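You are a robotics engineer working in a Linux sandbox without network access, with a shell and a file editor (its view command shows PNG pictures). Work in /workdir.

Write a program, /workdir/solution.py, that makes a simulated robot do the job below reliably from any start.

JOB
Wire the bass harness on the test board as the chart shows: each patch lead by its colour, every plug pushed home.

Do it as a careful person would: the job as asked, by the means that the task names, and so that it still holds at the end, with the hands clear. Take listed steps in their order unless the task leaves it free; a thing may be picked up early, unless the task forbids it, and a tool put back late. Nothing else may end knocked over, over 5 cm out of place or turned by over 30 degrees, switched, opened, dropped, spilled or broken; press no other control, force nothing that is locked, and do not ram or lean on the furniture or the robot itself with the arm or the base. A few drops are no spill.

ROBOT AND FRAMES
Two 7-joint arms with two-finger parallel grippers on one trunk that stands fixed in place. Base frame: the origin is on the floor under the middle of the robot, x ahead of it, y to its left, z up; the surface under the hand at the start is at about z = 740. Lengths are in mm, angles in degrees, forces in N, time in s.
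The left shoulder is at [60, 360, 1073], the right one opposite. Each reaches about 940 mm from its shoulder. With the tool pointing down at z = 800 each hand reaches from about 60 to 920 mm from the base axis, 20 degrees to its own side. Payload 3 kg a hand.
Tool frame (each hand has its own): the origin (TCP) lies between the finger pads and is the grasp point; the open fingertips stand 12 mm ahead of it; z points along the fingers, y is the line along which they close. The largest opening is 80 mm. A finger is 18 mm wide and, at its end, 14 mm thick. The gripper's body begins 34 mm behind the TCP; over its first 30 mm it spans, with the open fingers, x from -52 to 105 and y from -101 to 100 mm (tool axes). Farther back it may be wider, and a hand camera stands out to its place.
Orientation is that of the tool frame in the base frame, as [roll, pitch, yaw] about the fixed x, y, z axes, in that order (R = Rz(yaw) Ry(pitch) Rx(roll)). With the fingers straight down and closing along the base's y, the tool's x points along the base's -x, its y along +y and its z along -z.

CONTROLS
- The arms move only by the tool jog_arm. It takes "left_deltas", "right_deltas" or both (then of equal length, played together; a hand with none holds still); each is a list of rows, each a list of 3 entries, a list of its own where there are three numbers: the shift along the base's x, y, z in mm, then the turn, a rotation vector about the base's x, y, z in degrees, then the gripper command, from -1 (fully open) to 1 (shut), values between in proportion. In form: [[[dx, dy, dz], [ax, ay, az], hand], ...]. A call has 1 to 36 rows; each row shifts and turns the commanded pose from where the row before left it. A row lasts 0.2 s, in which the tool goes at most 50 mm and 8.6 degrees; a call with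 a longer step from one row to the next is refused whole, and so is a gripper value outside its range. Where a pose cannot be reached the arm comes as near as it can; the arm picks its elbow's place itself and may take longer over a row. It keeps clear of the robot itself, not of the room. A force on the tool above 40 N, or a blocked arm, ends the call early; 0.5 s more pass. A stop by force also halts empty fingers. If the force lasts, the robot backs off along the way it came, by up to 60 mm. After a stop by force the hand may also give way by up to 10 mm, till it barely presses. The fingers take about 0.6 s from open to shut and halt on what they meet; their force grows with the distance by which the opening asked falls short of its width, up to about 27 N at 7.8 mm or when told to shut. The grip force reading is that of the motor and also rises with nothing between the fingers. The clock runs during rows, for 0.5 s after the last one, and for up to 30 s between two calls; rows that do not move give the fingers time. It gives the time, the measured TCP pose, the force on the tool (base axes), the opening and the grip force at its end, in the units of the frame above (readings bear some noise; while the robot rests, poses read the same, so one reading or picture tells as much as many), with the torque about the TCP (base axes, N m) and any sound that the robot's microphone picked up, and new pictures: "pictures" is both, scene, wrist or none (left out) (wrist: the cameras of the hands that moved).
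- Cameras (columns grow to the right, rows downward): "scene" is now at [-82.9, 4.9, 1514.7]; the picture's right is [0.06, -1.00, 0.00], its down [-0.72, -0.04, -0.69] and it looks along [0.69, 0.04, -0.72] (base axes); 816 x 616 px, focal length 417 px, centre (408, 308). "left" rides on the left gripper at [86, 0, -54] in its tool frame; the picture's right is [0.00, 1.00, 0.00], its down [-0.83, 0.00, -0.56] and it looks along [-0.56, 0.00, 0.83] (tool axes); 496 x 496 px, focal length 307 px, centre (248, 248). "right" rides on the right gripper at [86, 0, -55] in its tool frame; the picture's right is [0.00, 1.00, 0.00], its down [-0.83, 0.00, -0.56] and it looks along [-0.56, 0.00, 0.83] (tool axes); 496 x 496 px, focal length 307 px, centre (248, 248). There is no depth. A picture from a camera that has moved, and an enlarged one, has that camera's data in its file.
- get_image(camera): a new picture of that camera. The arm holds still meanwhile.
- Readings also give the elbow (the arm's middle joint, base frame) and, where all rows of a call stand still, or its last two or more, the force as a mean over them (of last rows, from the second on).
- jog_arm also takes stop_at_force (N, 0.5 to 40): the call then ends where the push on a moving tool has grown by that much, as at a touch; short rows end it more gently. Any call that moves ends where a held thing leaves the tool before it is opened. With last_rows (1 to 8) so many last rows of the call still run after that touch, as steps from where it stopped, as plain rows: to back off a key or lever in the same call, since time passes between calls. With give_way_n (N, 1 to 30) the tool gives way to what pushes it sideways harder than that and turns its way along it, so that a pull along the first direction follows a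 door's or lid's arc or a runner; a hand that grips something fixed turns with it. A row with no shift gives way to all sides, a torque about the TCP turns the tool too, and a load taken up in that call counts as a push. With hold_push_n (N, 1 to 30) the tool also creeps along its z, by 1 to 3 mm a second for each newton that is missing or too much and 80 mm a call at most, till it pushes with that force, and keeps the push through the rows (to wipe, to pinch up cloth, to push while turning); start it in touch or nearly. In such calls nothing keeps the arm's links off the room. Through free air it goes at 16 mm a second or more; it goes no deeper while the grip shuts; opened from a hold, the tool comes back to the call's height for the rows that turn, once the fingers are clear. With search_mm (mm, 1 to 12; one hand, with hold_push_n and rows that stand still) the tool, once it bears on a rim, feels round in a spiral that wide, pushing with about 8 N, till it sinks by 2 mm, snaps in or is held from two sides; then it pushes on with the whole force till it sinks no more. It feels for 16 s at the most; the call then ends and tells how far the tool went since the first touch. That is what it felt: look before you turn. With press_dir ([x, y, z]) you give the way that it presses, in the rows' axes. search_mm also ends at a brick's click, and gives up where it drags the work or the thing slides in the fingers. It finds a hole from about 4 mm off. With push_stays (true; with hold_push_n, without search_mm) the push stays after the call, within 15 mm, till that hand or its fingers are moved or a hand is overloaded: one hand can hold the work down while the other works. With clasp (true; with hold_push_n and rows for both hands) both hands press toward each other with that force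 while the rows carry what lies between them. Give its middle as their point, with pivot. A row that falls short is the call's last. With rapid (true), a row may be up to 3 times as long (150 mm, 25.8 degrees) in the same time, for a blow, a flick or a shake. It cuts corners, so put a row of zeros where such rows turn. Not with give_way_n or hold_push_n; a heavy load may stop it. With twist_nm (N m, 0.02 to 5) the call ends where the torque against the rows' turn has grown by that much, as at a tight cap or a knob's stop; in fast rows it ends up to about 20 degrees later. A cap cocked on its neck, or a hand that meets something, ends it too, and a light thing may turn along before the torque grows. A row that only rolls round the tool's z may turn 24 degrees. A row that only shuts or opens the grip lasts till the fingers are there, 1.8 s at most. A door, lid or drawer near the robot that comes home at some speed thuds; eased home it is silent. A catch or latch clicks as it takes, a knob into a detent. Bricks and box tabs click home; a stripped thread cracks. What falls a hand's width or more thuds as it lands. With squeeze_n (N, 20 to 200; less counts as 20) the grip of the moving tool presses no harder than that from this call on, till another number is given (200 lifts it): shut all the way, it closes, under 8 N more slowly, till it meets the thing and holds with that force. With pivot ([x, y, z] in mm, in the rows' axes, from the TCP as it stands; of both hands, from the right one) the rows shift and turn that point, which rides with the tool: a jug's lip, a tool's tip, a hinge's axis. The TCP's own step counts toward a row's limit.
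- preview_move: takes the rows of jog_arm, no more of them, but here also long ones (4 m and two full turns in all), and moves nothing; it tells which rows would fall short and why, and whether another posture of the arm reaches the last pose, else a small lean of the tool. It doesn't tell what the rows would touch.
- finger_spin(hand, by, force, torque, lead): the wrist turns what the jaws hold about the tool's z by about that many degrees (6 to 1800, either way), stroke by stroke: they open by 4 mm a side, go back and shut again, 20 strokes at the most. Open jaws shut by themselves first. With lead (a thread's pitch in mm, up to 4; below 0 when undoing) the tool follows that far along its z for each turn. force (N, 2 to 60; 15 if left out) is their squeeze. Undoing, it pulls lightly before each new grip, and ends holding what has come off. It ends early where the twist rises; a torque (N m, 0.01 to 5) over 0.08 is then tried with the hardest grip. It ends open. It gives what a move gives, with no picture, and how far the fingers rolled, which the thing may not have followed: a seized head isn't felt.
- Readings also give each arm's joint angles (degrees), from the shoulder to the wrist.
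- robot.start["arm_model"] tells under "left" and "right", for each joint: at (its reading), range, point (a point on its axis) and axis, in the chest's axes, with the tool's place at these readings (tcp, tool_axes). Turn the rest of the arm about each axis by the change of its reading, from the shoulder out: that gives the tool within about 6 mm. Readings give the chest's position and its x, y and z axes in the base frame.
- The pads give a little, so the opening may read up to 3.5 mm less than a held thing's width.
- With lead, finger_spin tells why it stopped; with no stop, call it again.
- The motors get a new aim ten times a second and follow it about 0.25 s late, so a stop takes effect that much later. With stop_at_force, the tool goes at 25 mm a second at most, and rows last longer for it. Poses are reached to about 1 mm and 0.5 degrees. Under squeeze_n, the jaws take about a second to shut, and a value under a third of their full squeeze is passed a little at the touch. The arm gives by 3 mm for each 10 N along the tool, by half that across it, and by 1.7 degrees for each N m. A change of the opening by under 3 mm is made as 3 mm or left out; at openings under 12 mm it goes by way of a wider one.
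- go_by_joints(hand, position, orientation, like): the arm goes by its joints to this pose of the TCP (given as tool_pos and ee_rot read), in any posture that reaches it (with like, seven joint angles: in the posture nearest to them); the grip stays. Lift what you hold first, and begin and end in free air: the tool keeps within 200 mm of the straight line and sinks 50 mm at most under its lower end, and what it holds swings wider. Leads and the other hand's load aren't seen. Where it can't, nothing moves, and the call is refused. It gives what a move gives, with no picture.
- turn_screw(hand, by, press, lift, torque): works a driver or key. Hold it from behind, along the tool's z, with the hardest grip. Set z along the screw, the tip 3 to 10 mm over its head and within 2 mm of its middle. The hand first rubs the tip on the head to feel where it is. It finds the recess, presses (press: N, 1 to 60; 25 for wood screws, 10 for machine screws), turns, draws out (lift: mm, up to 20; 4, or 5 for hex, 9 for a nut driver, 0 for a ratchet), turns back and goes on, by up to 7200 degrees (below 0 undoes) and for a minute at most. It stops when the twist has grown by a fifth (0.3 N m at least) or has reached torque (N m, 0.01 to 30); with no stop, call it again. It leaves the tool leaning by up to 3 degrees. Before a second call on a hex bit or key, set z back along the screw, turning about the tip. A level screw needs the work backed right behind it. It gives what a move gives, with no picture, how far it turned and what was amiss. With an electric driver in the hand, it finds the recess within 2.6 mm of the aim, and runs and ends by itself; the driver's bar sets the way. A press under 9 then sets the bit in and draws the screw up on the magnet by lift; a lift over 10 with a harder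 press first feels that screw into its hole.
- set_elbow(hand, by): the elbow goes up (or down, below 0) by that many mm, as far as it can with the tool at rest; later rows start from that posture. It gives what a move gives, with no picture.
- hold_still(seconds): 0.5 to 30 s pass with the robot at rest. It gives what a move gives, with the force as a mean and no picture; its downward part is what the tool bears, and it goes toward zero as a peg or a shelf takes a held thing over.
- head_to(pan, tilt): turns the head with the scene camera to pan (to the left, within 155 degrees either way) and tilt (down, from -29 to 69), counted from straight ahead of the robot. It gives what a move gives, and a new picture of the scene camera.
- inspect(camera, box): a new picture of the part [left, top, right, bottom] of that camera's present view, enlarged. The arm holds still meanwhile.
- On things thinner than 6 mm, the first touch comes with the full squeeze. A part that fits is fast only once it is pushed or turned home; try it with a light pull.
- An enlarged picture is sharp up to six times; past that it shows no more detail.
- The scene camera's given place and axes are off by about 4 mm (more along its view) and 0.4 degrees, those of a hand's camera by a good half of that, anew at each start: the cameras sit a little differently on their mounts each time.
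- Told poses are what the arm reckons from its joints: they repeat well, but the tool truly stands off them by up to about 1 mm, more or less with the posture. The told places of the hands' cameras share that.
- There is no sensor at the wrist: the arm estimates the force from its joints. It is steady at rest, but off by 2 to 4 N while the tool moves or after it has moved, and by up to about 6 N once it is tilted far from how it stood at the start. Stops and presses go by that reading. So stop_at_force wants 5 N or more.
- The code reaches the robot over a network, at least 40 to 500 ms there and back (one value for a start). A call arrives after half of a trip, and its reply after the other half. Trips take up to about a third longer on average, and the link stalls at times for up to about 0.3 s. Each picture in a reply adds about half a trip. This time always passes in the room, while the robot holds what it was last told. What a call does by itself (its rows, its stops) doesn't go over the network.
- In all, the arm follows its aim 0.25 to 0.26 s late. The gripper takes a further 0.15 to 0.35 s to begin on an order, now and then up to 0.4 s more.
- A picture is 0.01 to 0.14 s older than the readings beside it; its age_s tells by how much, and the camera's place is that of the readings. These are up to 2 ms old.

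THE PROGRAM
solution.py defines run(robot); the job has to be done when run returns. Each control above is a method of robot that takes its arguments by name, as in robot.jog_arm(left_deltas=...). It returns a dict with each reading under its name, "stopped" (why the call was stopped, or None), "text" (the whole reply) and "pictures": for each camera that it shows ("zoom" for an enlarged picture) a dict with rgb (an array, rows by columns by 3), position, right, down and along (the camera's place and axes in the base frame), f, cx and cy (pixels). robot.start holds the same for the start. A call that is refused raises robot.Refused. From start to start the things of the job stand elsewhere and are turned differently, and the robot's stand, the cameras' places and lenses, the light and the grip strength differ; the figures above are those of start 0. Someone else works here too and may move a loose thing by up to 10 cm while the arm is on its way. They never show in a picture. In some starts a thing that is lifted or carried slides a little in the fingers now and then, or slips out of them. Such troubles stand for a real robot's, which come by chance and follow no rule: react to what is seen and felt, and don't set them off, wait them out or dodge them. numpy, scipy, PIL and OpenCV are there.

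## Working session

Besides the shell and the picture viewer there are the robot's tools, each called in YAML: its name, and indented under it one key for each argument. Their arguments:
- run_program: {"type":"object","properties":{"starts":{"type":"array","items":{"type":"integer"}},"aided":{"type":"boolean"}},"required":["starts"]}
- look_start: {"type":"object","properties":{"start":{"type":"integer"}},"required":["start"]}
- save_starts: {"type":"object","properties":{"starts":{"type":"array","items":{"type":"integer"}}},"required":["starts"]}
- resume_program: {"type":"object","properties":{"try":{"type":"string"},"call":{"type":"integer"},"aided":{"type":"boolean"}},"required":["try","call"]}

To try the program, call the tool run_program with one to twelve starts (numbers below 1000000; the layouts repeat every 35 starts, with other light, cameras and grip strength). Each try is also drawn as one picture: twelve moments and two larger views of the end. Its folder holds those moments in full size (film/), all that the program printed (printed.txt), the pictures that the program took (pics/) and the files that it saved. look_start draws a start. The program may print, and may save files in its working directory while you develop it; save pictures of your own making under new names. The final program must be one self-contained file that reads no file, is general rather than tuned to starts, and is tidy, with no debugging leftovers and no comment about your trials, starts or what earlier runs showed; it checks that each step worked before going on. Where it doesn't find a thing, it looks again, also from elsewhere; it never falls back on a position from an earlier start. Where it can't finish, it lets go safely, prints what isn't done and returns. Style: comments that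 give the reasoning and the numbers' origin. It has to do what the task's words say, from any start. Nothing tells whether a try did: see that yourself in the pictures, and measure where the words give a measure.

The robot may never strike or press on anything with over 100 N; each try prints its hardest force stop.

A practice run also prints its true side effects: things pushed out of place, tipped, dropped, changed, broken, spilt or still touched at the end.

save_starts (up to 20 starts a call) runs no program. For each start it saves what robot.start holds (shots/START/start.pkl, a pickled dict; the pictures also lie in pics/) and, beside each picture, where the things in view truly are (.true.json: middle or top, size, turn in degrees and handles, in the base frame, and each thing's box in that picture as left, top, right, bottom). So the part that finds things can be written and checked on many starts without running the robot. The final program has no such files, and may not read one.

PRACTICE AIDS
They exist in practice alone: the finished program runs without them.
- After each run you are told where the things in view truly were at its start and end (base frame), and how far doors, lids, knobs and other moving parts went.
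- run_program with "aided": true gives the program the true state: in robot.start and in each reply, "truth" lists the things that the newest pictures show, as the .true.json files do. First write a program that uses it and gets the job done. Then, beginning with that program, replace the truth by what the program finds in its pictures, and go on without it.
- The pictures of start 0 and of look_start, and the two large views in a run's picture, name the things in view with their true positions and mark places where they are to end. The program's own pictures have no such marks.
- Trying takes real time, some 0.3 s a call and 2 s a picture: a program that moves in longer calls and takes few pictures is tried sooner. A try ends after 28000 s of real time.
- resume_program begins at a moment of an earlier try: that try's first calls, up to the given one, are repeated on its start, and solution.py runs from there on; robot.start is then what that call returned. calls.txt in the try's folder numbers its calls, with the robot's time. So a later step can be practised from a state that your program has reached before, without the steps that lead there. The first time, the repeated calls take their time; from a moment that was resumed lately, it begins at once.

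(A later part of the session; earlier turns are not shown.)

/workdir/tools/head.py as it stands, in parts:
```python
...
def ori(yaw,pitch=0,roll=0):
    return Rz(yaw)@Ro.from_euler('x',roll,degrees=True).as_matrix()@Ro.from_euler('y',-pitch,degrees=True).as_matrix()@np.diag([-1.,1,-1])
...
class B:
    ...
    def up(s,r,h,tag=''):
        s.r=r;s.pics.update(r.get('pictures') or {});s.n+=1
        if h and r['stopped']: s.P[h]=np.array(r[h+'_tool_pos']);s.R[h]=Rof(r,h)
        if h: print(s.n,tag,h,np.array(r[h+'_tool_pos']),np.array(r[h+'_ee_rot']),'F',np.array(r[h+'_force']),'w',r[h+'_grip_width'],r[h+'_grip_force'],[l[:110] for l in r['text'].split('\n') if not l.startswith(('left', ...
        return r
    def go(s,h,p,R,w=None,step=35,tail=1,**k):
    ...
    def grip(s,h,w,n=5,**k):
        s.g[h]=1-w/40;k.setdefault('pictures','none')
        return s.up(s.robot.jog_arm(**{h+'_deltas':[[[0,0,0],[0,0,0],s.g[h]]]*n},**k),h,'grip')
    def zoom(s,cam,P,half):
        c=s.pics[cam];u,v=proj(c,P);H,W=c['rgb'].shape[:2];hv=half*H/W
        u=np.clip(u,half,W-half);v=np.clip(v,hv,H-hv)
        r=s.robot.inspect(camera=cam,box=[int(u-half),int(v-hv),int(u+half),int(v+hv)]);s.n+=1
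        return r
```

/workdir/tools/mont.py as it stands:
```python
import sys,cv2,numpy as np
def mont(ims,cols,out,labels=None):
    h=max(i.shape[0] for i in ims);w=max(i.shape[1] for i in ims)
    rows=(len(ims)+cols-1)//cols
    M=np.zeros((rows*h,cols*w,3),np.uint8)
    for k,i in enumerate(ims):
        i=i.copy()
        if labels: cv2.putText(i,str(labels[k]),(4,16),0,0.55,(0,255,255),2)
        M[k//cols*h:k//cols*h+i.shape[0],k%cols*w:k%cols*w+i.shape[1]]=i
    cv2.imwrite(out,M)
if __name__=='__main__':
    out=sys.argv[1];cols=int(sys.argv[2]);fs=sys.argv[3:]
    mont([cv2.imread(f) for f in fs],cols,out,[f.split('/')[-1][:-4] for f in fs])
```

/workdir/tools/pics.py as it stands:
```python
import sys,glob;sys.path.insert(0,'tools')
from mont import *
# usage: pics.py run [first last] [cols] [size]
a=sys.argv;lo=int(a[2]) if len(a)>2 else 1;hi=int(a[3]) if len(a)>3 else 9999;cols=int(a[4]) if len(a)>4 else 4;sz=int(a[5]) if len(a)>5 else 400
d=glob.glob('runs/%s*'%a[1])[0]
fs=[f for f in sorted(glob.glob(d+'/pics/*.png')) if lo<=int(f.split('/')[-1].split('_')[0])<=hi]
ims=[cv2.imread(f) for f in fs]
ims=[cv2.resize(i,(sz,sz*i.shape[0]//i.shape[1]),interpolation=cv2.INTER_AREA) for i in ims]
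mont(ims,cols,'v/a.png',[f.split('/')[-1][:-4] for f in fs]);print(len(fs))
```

View /workdir/v/a.png

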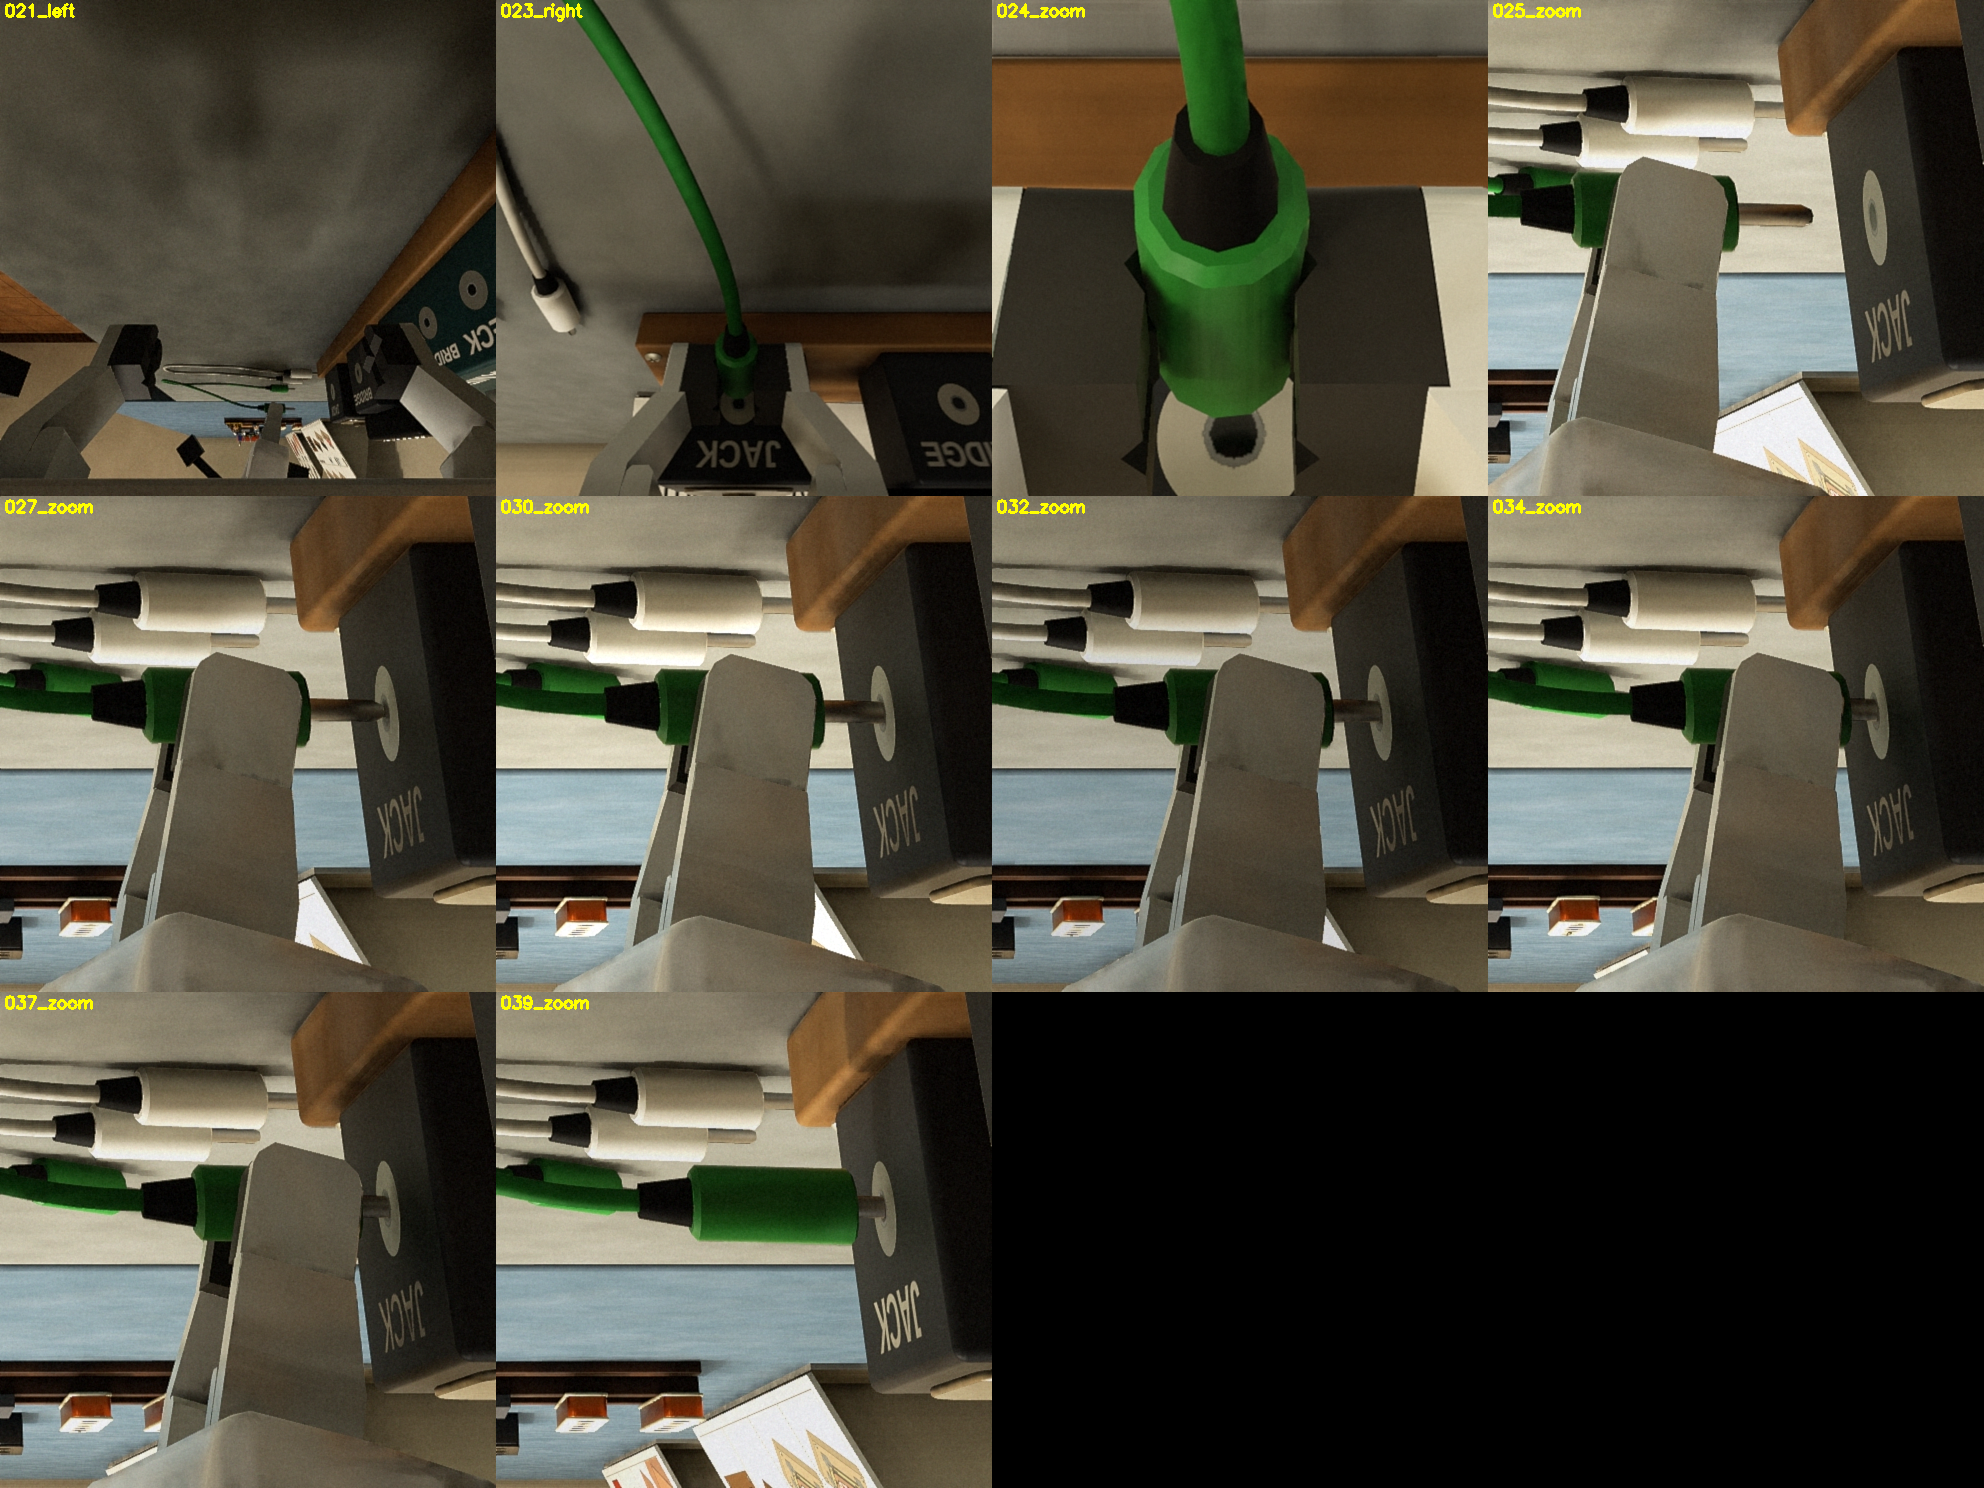

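```bash
cd /workdir; tail -8 runs/009_start0/calls.txt; cat tools/head.py > solution.py; cat >> solution.py <<'E'
def run(robot):
    b=B(robot);h='right'
    S=np.array([694,-182.8,780.]);R=ori(0,15);dz=7.3
    b.P[h]=S+[-20,0,dz];b.R[h]=R
    for i in range(12):
        r=b.go(h,S+[-19+1.2*i,0,dz],R,tail=2)
        if i%3==2: b.zoom('left',S+[-20,0,0],42)
        if r[h+'_force'][0]<-30: break
    b.zoom('left',S+[-20,0,0],42)
    for i in range(9):
        r=b.go(h,b.P[h]-[1.5,0,0],R,tail=2)
        if r[h+'_force'][0]>5: break
    b.go(h,b.P[h]+[2,0,0],R,tail=2)
    b.grip(h,22)
    b.go(h,b.P[h]+[-10,0,60],R,step=15)
    b.zoom('left',S+[-20,0,0],42)
E
sed -i 's/s.pics=dict(robot.start\[.pictures.\])/s.pics=dict(robot.start.get("pictures") or {})/; s/c=s.pics\[cam\];u,v/\n        if cam not in s.pics: s.pics.update(s.robot.get_image(camera=cam)["pictures"])\n        c=s.pics[cam];u,v/' solution.py tools/head.py
```

```text
24 37.9 s jog_arm
25 38.0 s inspect
26 39.6 s jog_arm
27 39.8 s inspect
28 42.2 s jog_arm
29 42.4 s inspect
30 44.4 s jog_arm
31 44.5 s inspect
```

resume_program:
  try: "runs/009_start0"
  call: 26
  aided: true

```text
start 0: the program ran to its end; ended at 73 s after 30 calls; force stops 0; side effects: none; picture: runs/010_start0/film.png
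truly, at the start (base frame, mm): red patch lead middle [743.0, 343.0, 743.0]; red plug middle [844.0, 365.0, 746.0], turned -88.0 degrees; red plug middle [845.0, 327.0, 746.0], turned -88.0 degrees; white patch lead middle [571.0, -262.0, 743.0]; white plug middle [677.0, -262.0, 746.0], turned -100.0 degrees; white plug middle [671.0, -299.0, 746.0], turned -100.0 degrees; blue patch lead middle [652.0, 321.0, 744.0]; blue plug middle [741.0, 379.0, 746.0], turned -68.0 degrees; blue plug middle [756.0, 344.0, 746.0], turned -66.0 degrees; green patch lead middle [563.0, -329.0, 743.0]; green plug middle [669.0, -338.0, 746.0], turned -105.0 degrees; green plug middle [659.0, -375.0, 746.0], turned -105.0 degrees
truly, at the end (base frame, mm): red patch lead middle [743.0, 343.0, 743.0]; red plug middle [844.0, 365.0, 746.0], turned -88.0 degrees; red plug middle [845.0, 327.0, 746.0], turned -88.0 degrees; white patch lead middle [571.0, -262.0, 743.0]; white plug middle [677.0, -262.0, 746.0], turned -100.0 degrees; white plug middle [671.0, -299.0, 746.0], turned -100.0 degrees; blue patch lead middle [652.0, 321.0, 744.0]; blue plug middle [741.0, 379.0, 746.0], turned -68.0 degrees; blue plug middle [756.0, 344.0, 746.0], turned -66.0 degrees; green patch lead middle [581.0, -256.0, 753.0]; green plug middle [681.0, -183.0, 779.0], turned -90.0 degrees; green plug middle [659.0, -372.0, 746.0], turned -130.0 degrees; wiring chart middle [919.0, -65.0, 873.0], turned -95.0 degrees
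1  right [ 672.  -182.2  787.1] [-179.8   14.6 -179.9] F [-7.3  1.7  1.1] w 10.3 26.8 []
2  right [ 672.5 -182.3  786.8] [-179.8   14.5 -179.9] F [-9.8  1.2  1.9] w 10.3 27.5 []
3  right [ 672.7 -182.3  786.8] [-179.7   14.5 -179.9] F [-10.9   1.    2.2] w 10.3 26.7 []
5  right [ 673.3 -182.3  787.1] [-179.7   14.4 -179.9] F [-13.6   0.6   3.2] w 10.3 27.0 []
6  right [ 676.8 -182.2  787. ] [-179.8   14.6 -179.9] F [-7.3  0.4  2.4] w 10.3 26.5 ['heard: snap']
7  right [ 677.3 -182.4  787. ] [-179.8   14.5 -179.9] F [-8.8  0.4  2.7] w 10.3 26.7 []
9  right [ 677.4 -182.4  787. ] [-179.7   14.4 -179.9] F [-10.8   0.1   3.3] w 10.3 26.9 []
10  right [ 677.4 -182.3  787. ] [-179.7   14.3 -179.9] F [-17.   -0.9   4.8] w 10.3 27.1 []
11  right [ 677.4 -182.3  787.1] [-179.7   14.2 -179.9] F [-20.   -1.6   5.7] w 10.3 26.7 []
13  right [ 677.5 -182.3  787.1] [-179.6   14.1 -179.9] F [-23.   -1.9   6.5] w 10.3 26.9 []
14  right [ 677.6 -182.3  787. ] [-179.6   14.  -179.9] F [-25.8  -2.3   7. ] w 10.3 27.3 []
15  right [ 678.6 -182.1  786.8] [-179.6   13.8  180. ] F [-27.1  -2.7   6.9] w 10.3 27.0 []
18  right [ 678.7 -182.2  786.8] [-179.6   14.  -179.9] F [-22.7  -2.    6. ] w 10.3 26.5 []
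19  right [ 678.6 -182.2  786.7] [-179.7   14.  -179.9] F [-19.9  -1.6   5.3] w 10.3 26.6 []
20  right [ 678.6 -182.2  786.7] [-179.7   14.2 -179.9] F [-13.7  -0.7   3.7] w 10.3 27.5 []
21  right [ 678.6 -182.2  786.7] [-179.8   14.3 -179.9] F [-10.6  -0.1   2.9] w 10.3 26.8 []
22  right [ 678.5 -182.3  786.6] [-179.8   14.5 -179.9] F [-4.3  0.6  1.3] w 10.3 27.3 []
23  right [ 678.5 -182.3  786.6] [-179.8   14.6 -179.9] F [-1.7  1.5  0.5] w 10.3 27.5 []
24  right [ 678.4 -182.3  786.5] [-179.9   14.7 -180. ] F [ 3.9  1.1 -0.9] w 10.3 27.5 []
25  right [ 678.4 -182.3  786.5] [-179.9   14.8  180. ] F [ 6.8  1.5 -1.8] w 10.3 27.4 []
26  right [ 678.4 -182.3  786.5] [-179.9   14.8  180. ] F [ 4.1  1.2 -0.9] w 10.3 27.5 []
27 grip right [ 678.4 -182.3  786.5] [-179.8   14.8  180. ] F [ 1.1  0.4 -0.4] w 22.4 0.1 []
28  right [ 668.  -182.6  846.4] [-179.8   14.8  180. ] F [ 0.4  0.4 -1. ] w 22.4 0.0 []
```

```bash
cd /workdir; python3 tools/pics.py 010 33 999 4 400
```

```text
7
```

View /workdir/v/a.png

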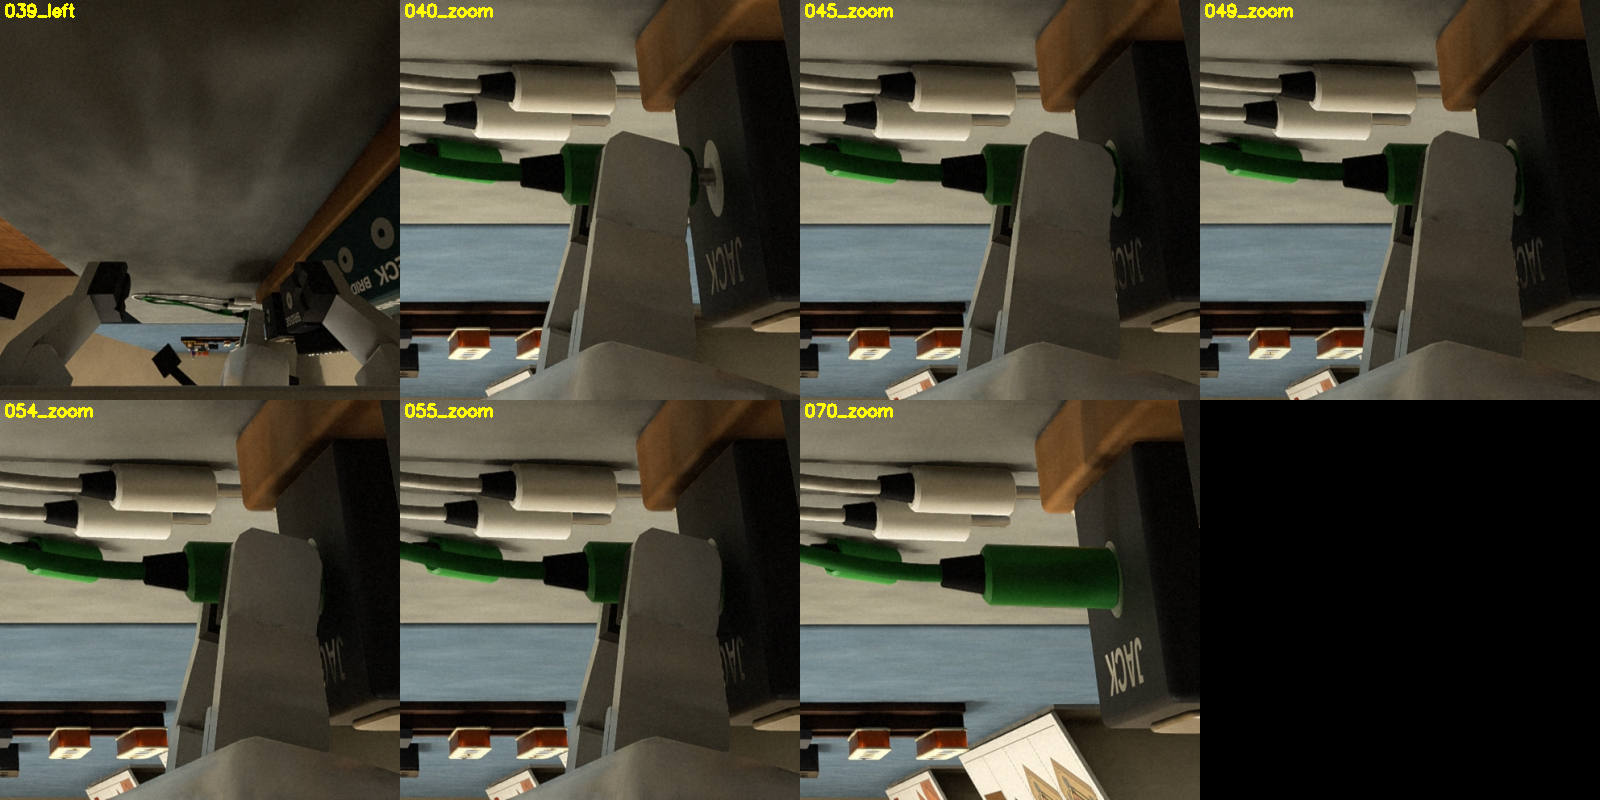

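```bash
cd /workdir; cat tools/head.py > solution.py; cat >> solution.py <<'E'
def both(b,T,**k):
    D={};n=1
    for h,(p,R) in T.items():
        D[h]=(np.array(p)-b.P[h],Ro.from_matrix(R@b.R[h].T).as_rotvec(degrees=True));b.P[h]=np.array(p,float);b.R[h]=R
        n=max(n,int(max(np.linalg.norm(D[h][0])/40,np.linalg.norm(D[h][1])/7))+1)
    r=b.robot.jog_arm(**{h+'_deltas':[[(d/n).tolist(),(w/n).tolist(),-1]]*n+[[[0,0,0],[0,0,0],-1]]*2 for h,(d,w) in D.items()},**k)
    b.up(r,None)
    if r['stopped']: print(r['stopped'])
    return r
def run(robot):
    b=B(robot);out={}
    r=both(b,{'left':([440,470,1040],ori(0)),'right':([440,-470,1040],ori(0))},pictures='scene')
    out['scene']=r['pictures']['scene'];T=list(r.get('truth',{}).get('things',[]) if isinstance(r.get('truth'),dict) else r.get('truth') or [])
    for n,P,half in (('zl',[680,330,760],112),('zm',[740,-30,810],135),('zr',[680,-380,760],112)):
        out[n]=b.zoom('scene',P,half)['pictures']['zoom']
    r=both(b,{'left':([680,290,975],ori(0,-10)),'right':([680,-370,975],ori(0,-10))},pictures='wrist')
    out['left']=r['pictures']['left'];out['right']=r['pictures']['right']
    out['truth']=T
    pickle.dump(out,open('survey.pkl','wb'))
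E
```

```text
(no output)
```

run_program:
  starts: [12]
  aided: true

```text
start 12: the program ran to its end; ended at 6 s after 5 calls; force stops 0; side effects: none; picture: runs/011_start12/film.png
truly, at the start (base frame, mm): red patch lead middle [639.0, 285.0, 743.0]; red plug middle [729.0, 336.0, 746.0], turned -71.0 degrees; red plug middle [742.0, 300.0, 746.0], turned -71.0 degrees; white patch lead middle [564.0, -427.0, 743.0]; white plug middle [669.0, -411.0, 746.0], turned -91.0 degrees; white plug middle [668.0, -449.0, 746.0], turned -91.0 degrees; blue patch lead middle [751.0, 76.0, 797.0]; blue plug middle [829.0, 102.0, 746.0], turned -88.0 degrees; blue plug middle [830.0, 64.0, 746.0], turned -88.0 degrees; green patch lead middle [729.0, -494.0, 743.0]; green plug middle [832.0, -527.0, 746.0], turned -126.0 degrees; green plug middle [810.0, -558.0, 746.0], turned -126.0 degrees
truly, at the end (base frame, mm): red patch lead middle [639.0, 285.0, 743.0]; red plug middle [729.0, 336.0, 746.0], turned -71.0 degrees; red plug middle [742.0, 300.0, 746.0], turned -71.0 degrees; white patch lead middle [564.0, -427.0, 743.0]; white plug middle [669.0, -411.0, 746.0], turned -91.0 degrees; white plug middle [668.0, -449.0, 746.0], turned -91.0 degrees; blue patch lead middle [751.0, 76.0, 797.0]; blue plug middle [829.0, 102.0, 746.0], turned -88.0 degrees; blue plug middle [830.0, 64.0, 746.0], turned -88.0 degrees; green patch lead middle [729.0, -494.0, 743.0]; green plug middle [832.0, -527.0, 746.0], turned -126.0 degrees; green plug middle [810.0, -558.0, 746.0], turned -126.0 degrees; wiring chart middle [926.0, -196.0, 873.0], turned -95.0 degrees
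```

```bash
cd /workdir; ls runs/011*; python3 tools/pics.py 011 1 999 3 600
```

```text
calls.txt
film
film.png
pics
printed.txt
solution.py
survey.pkl
6
```

View /workdir/v/a.png

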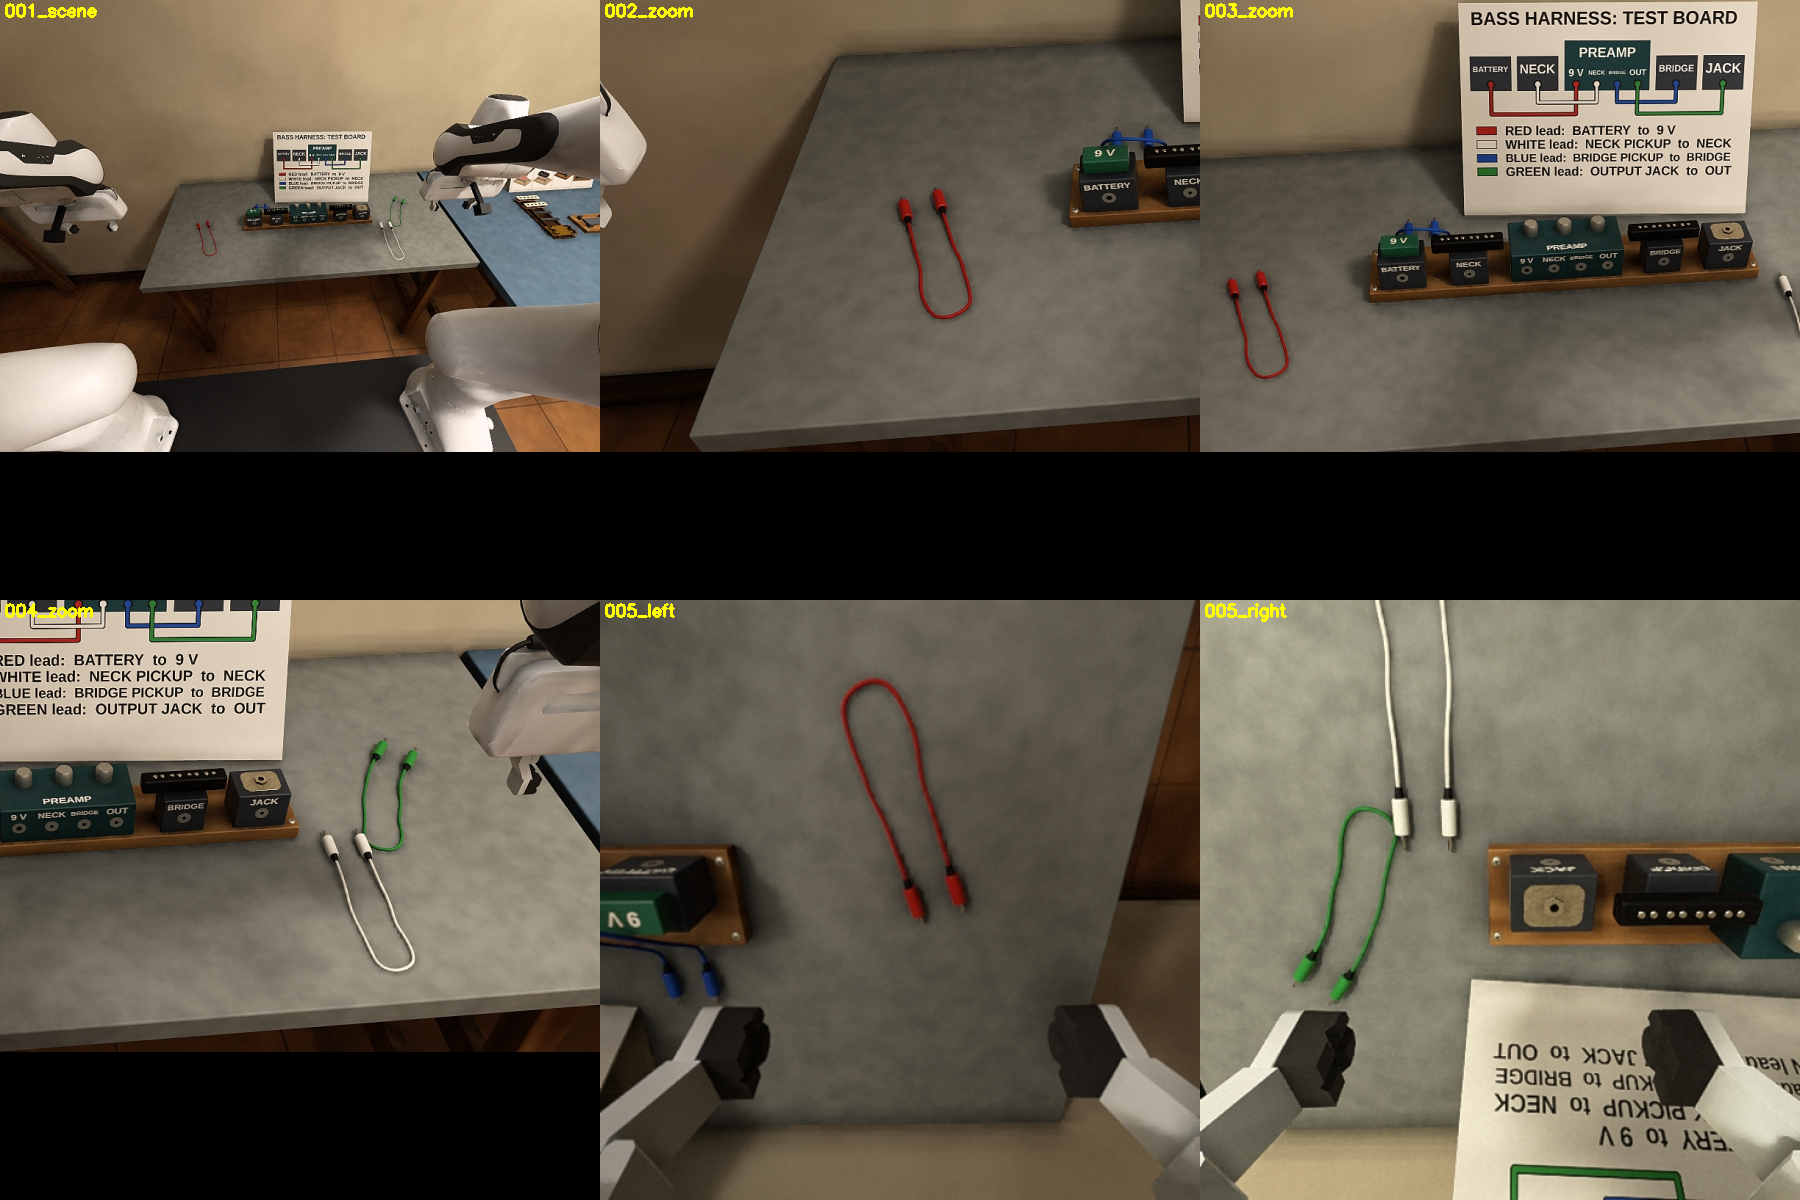

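```bash
cd /workdir; sed -i "s/\[440,470,1040\]/[400,500,1060]/; s/\[440,-470,1040\]/[400,-530,1060]/; s/\[680,290,975\]/[680,250,975]/;s/\[680,-370,975\]/[680,-350,975]/" solution.py; cp solution.py tools/survey_prog.py
```

```text
(no output)
```

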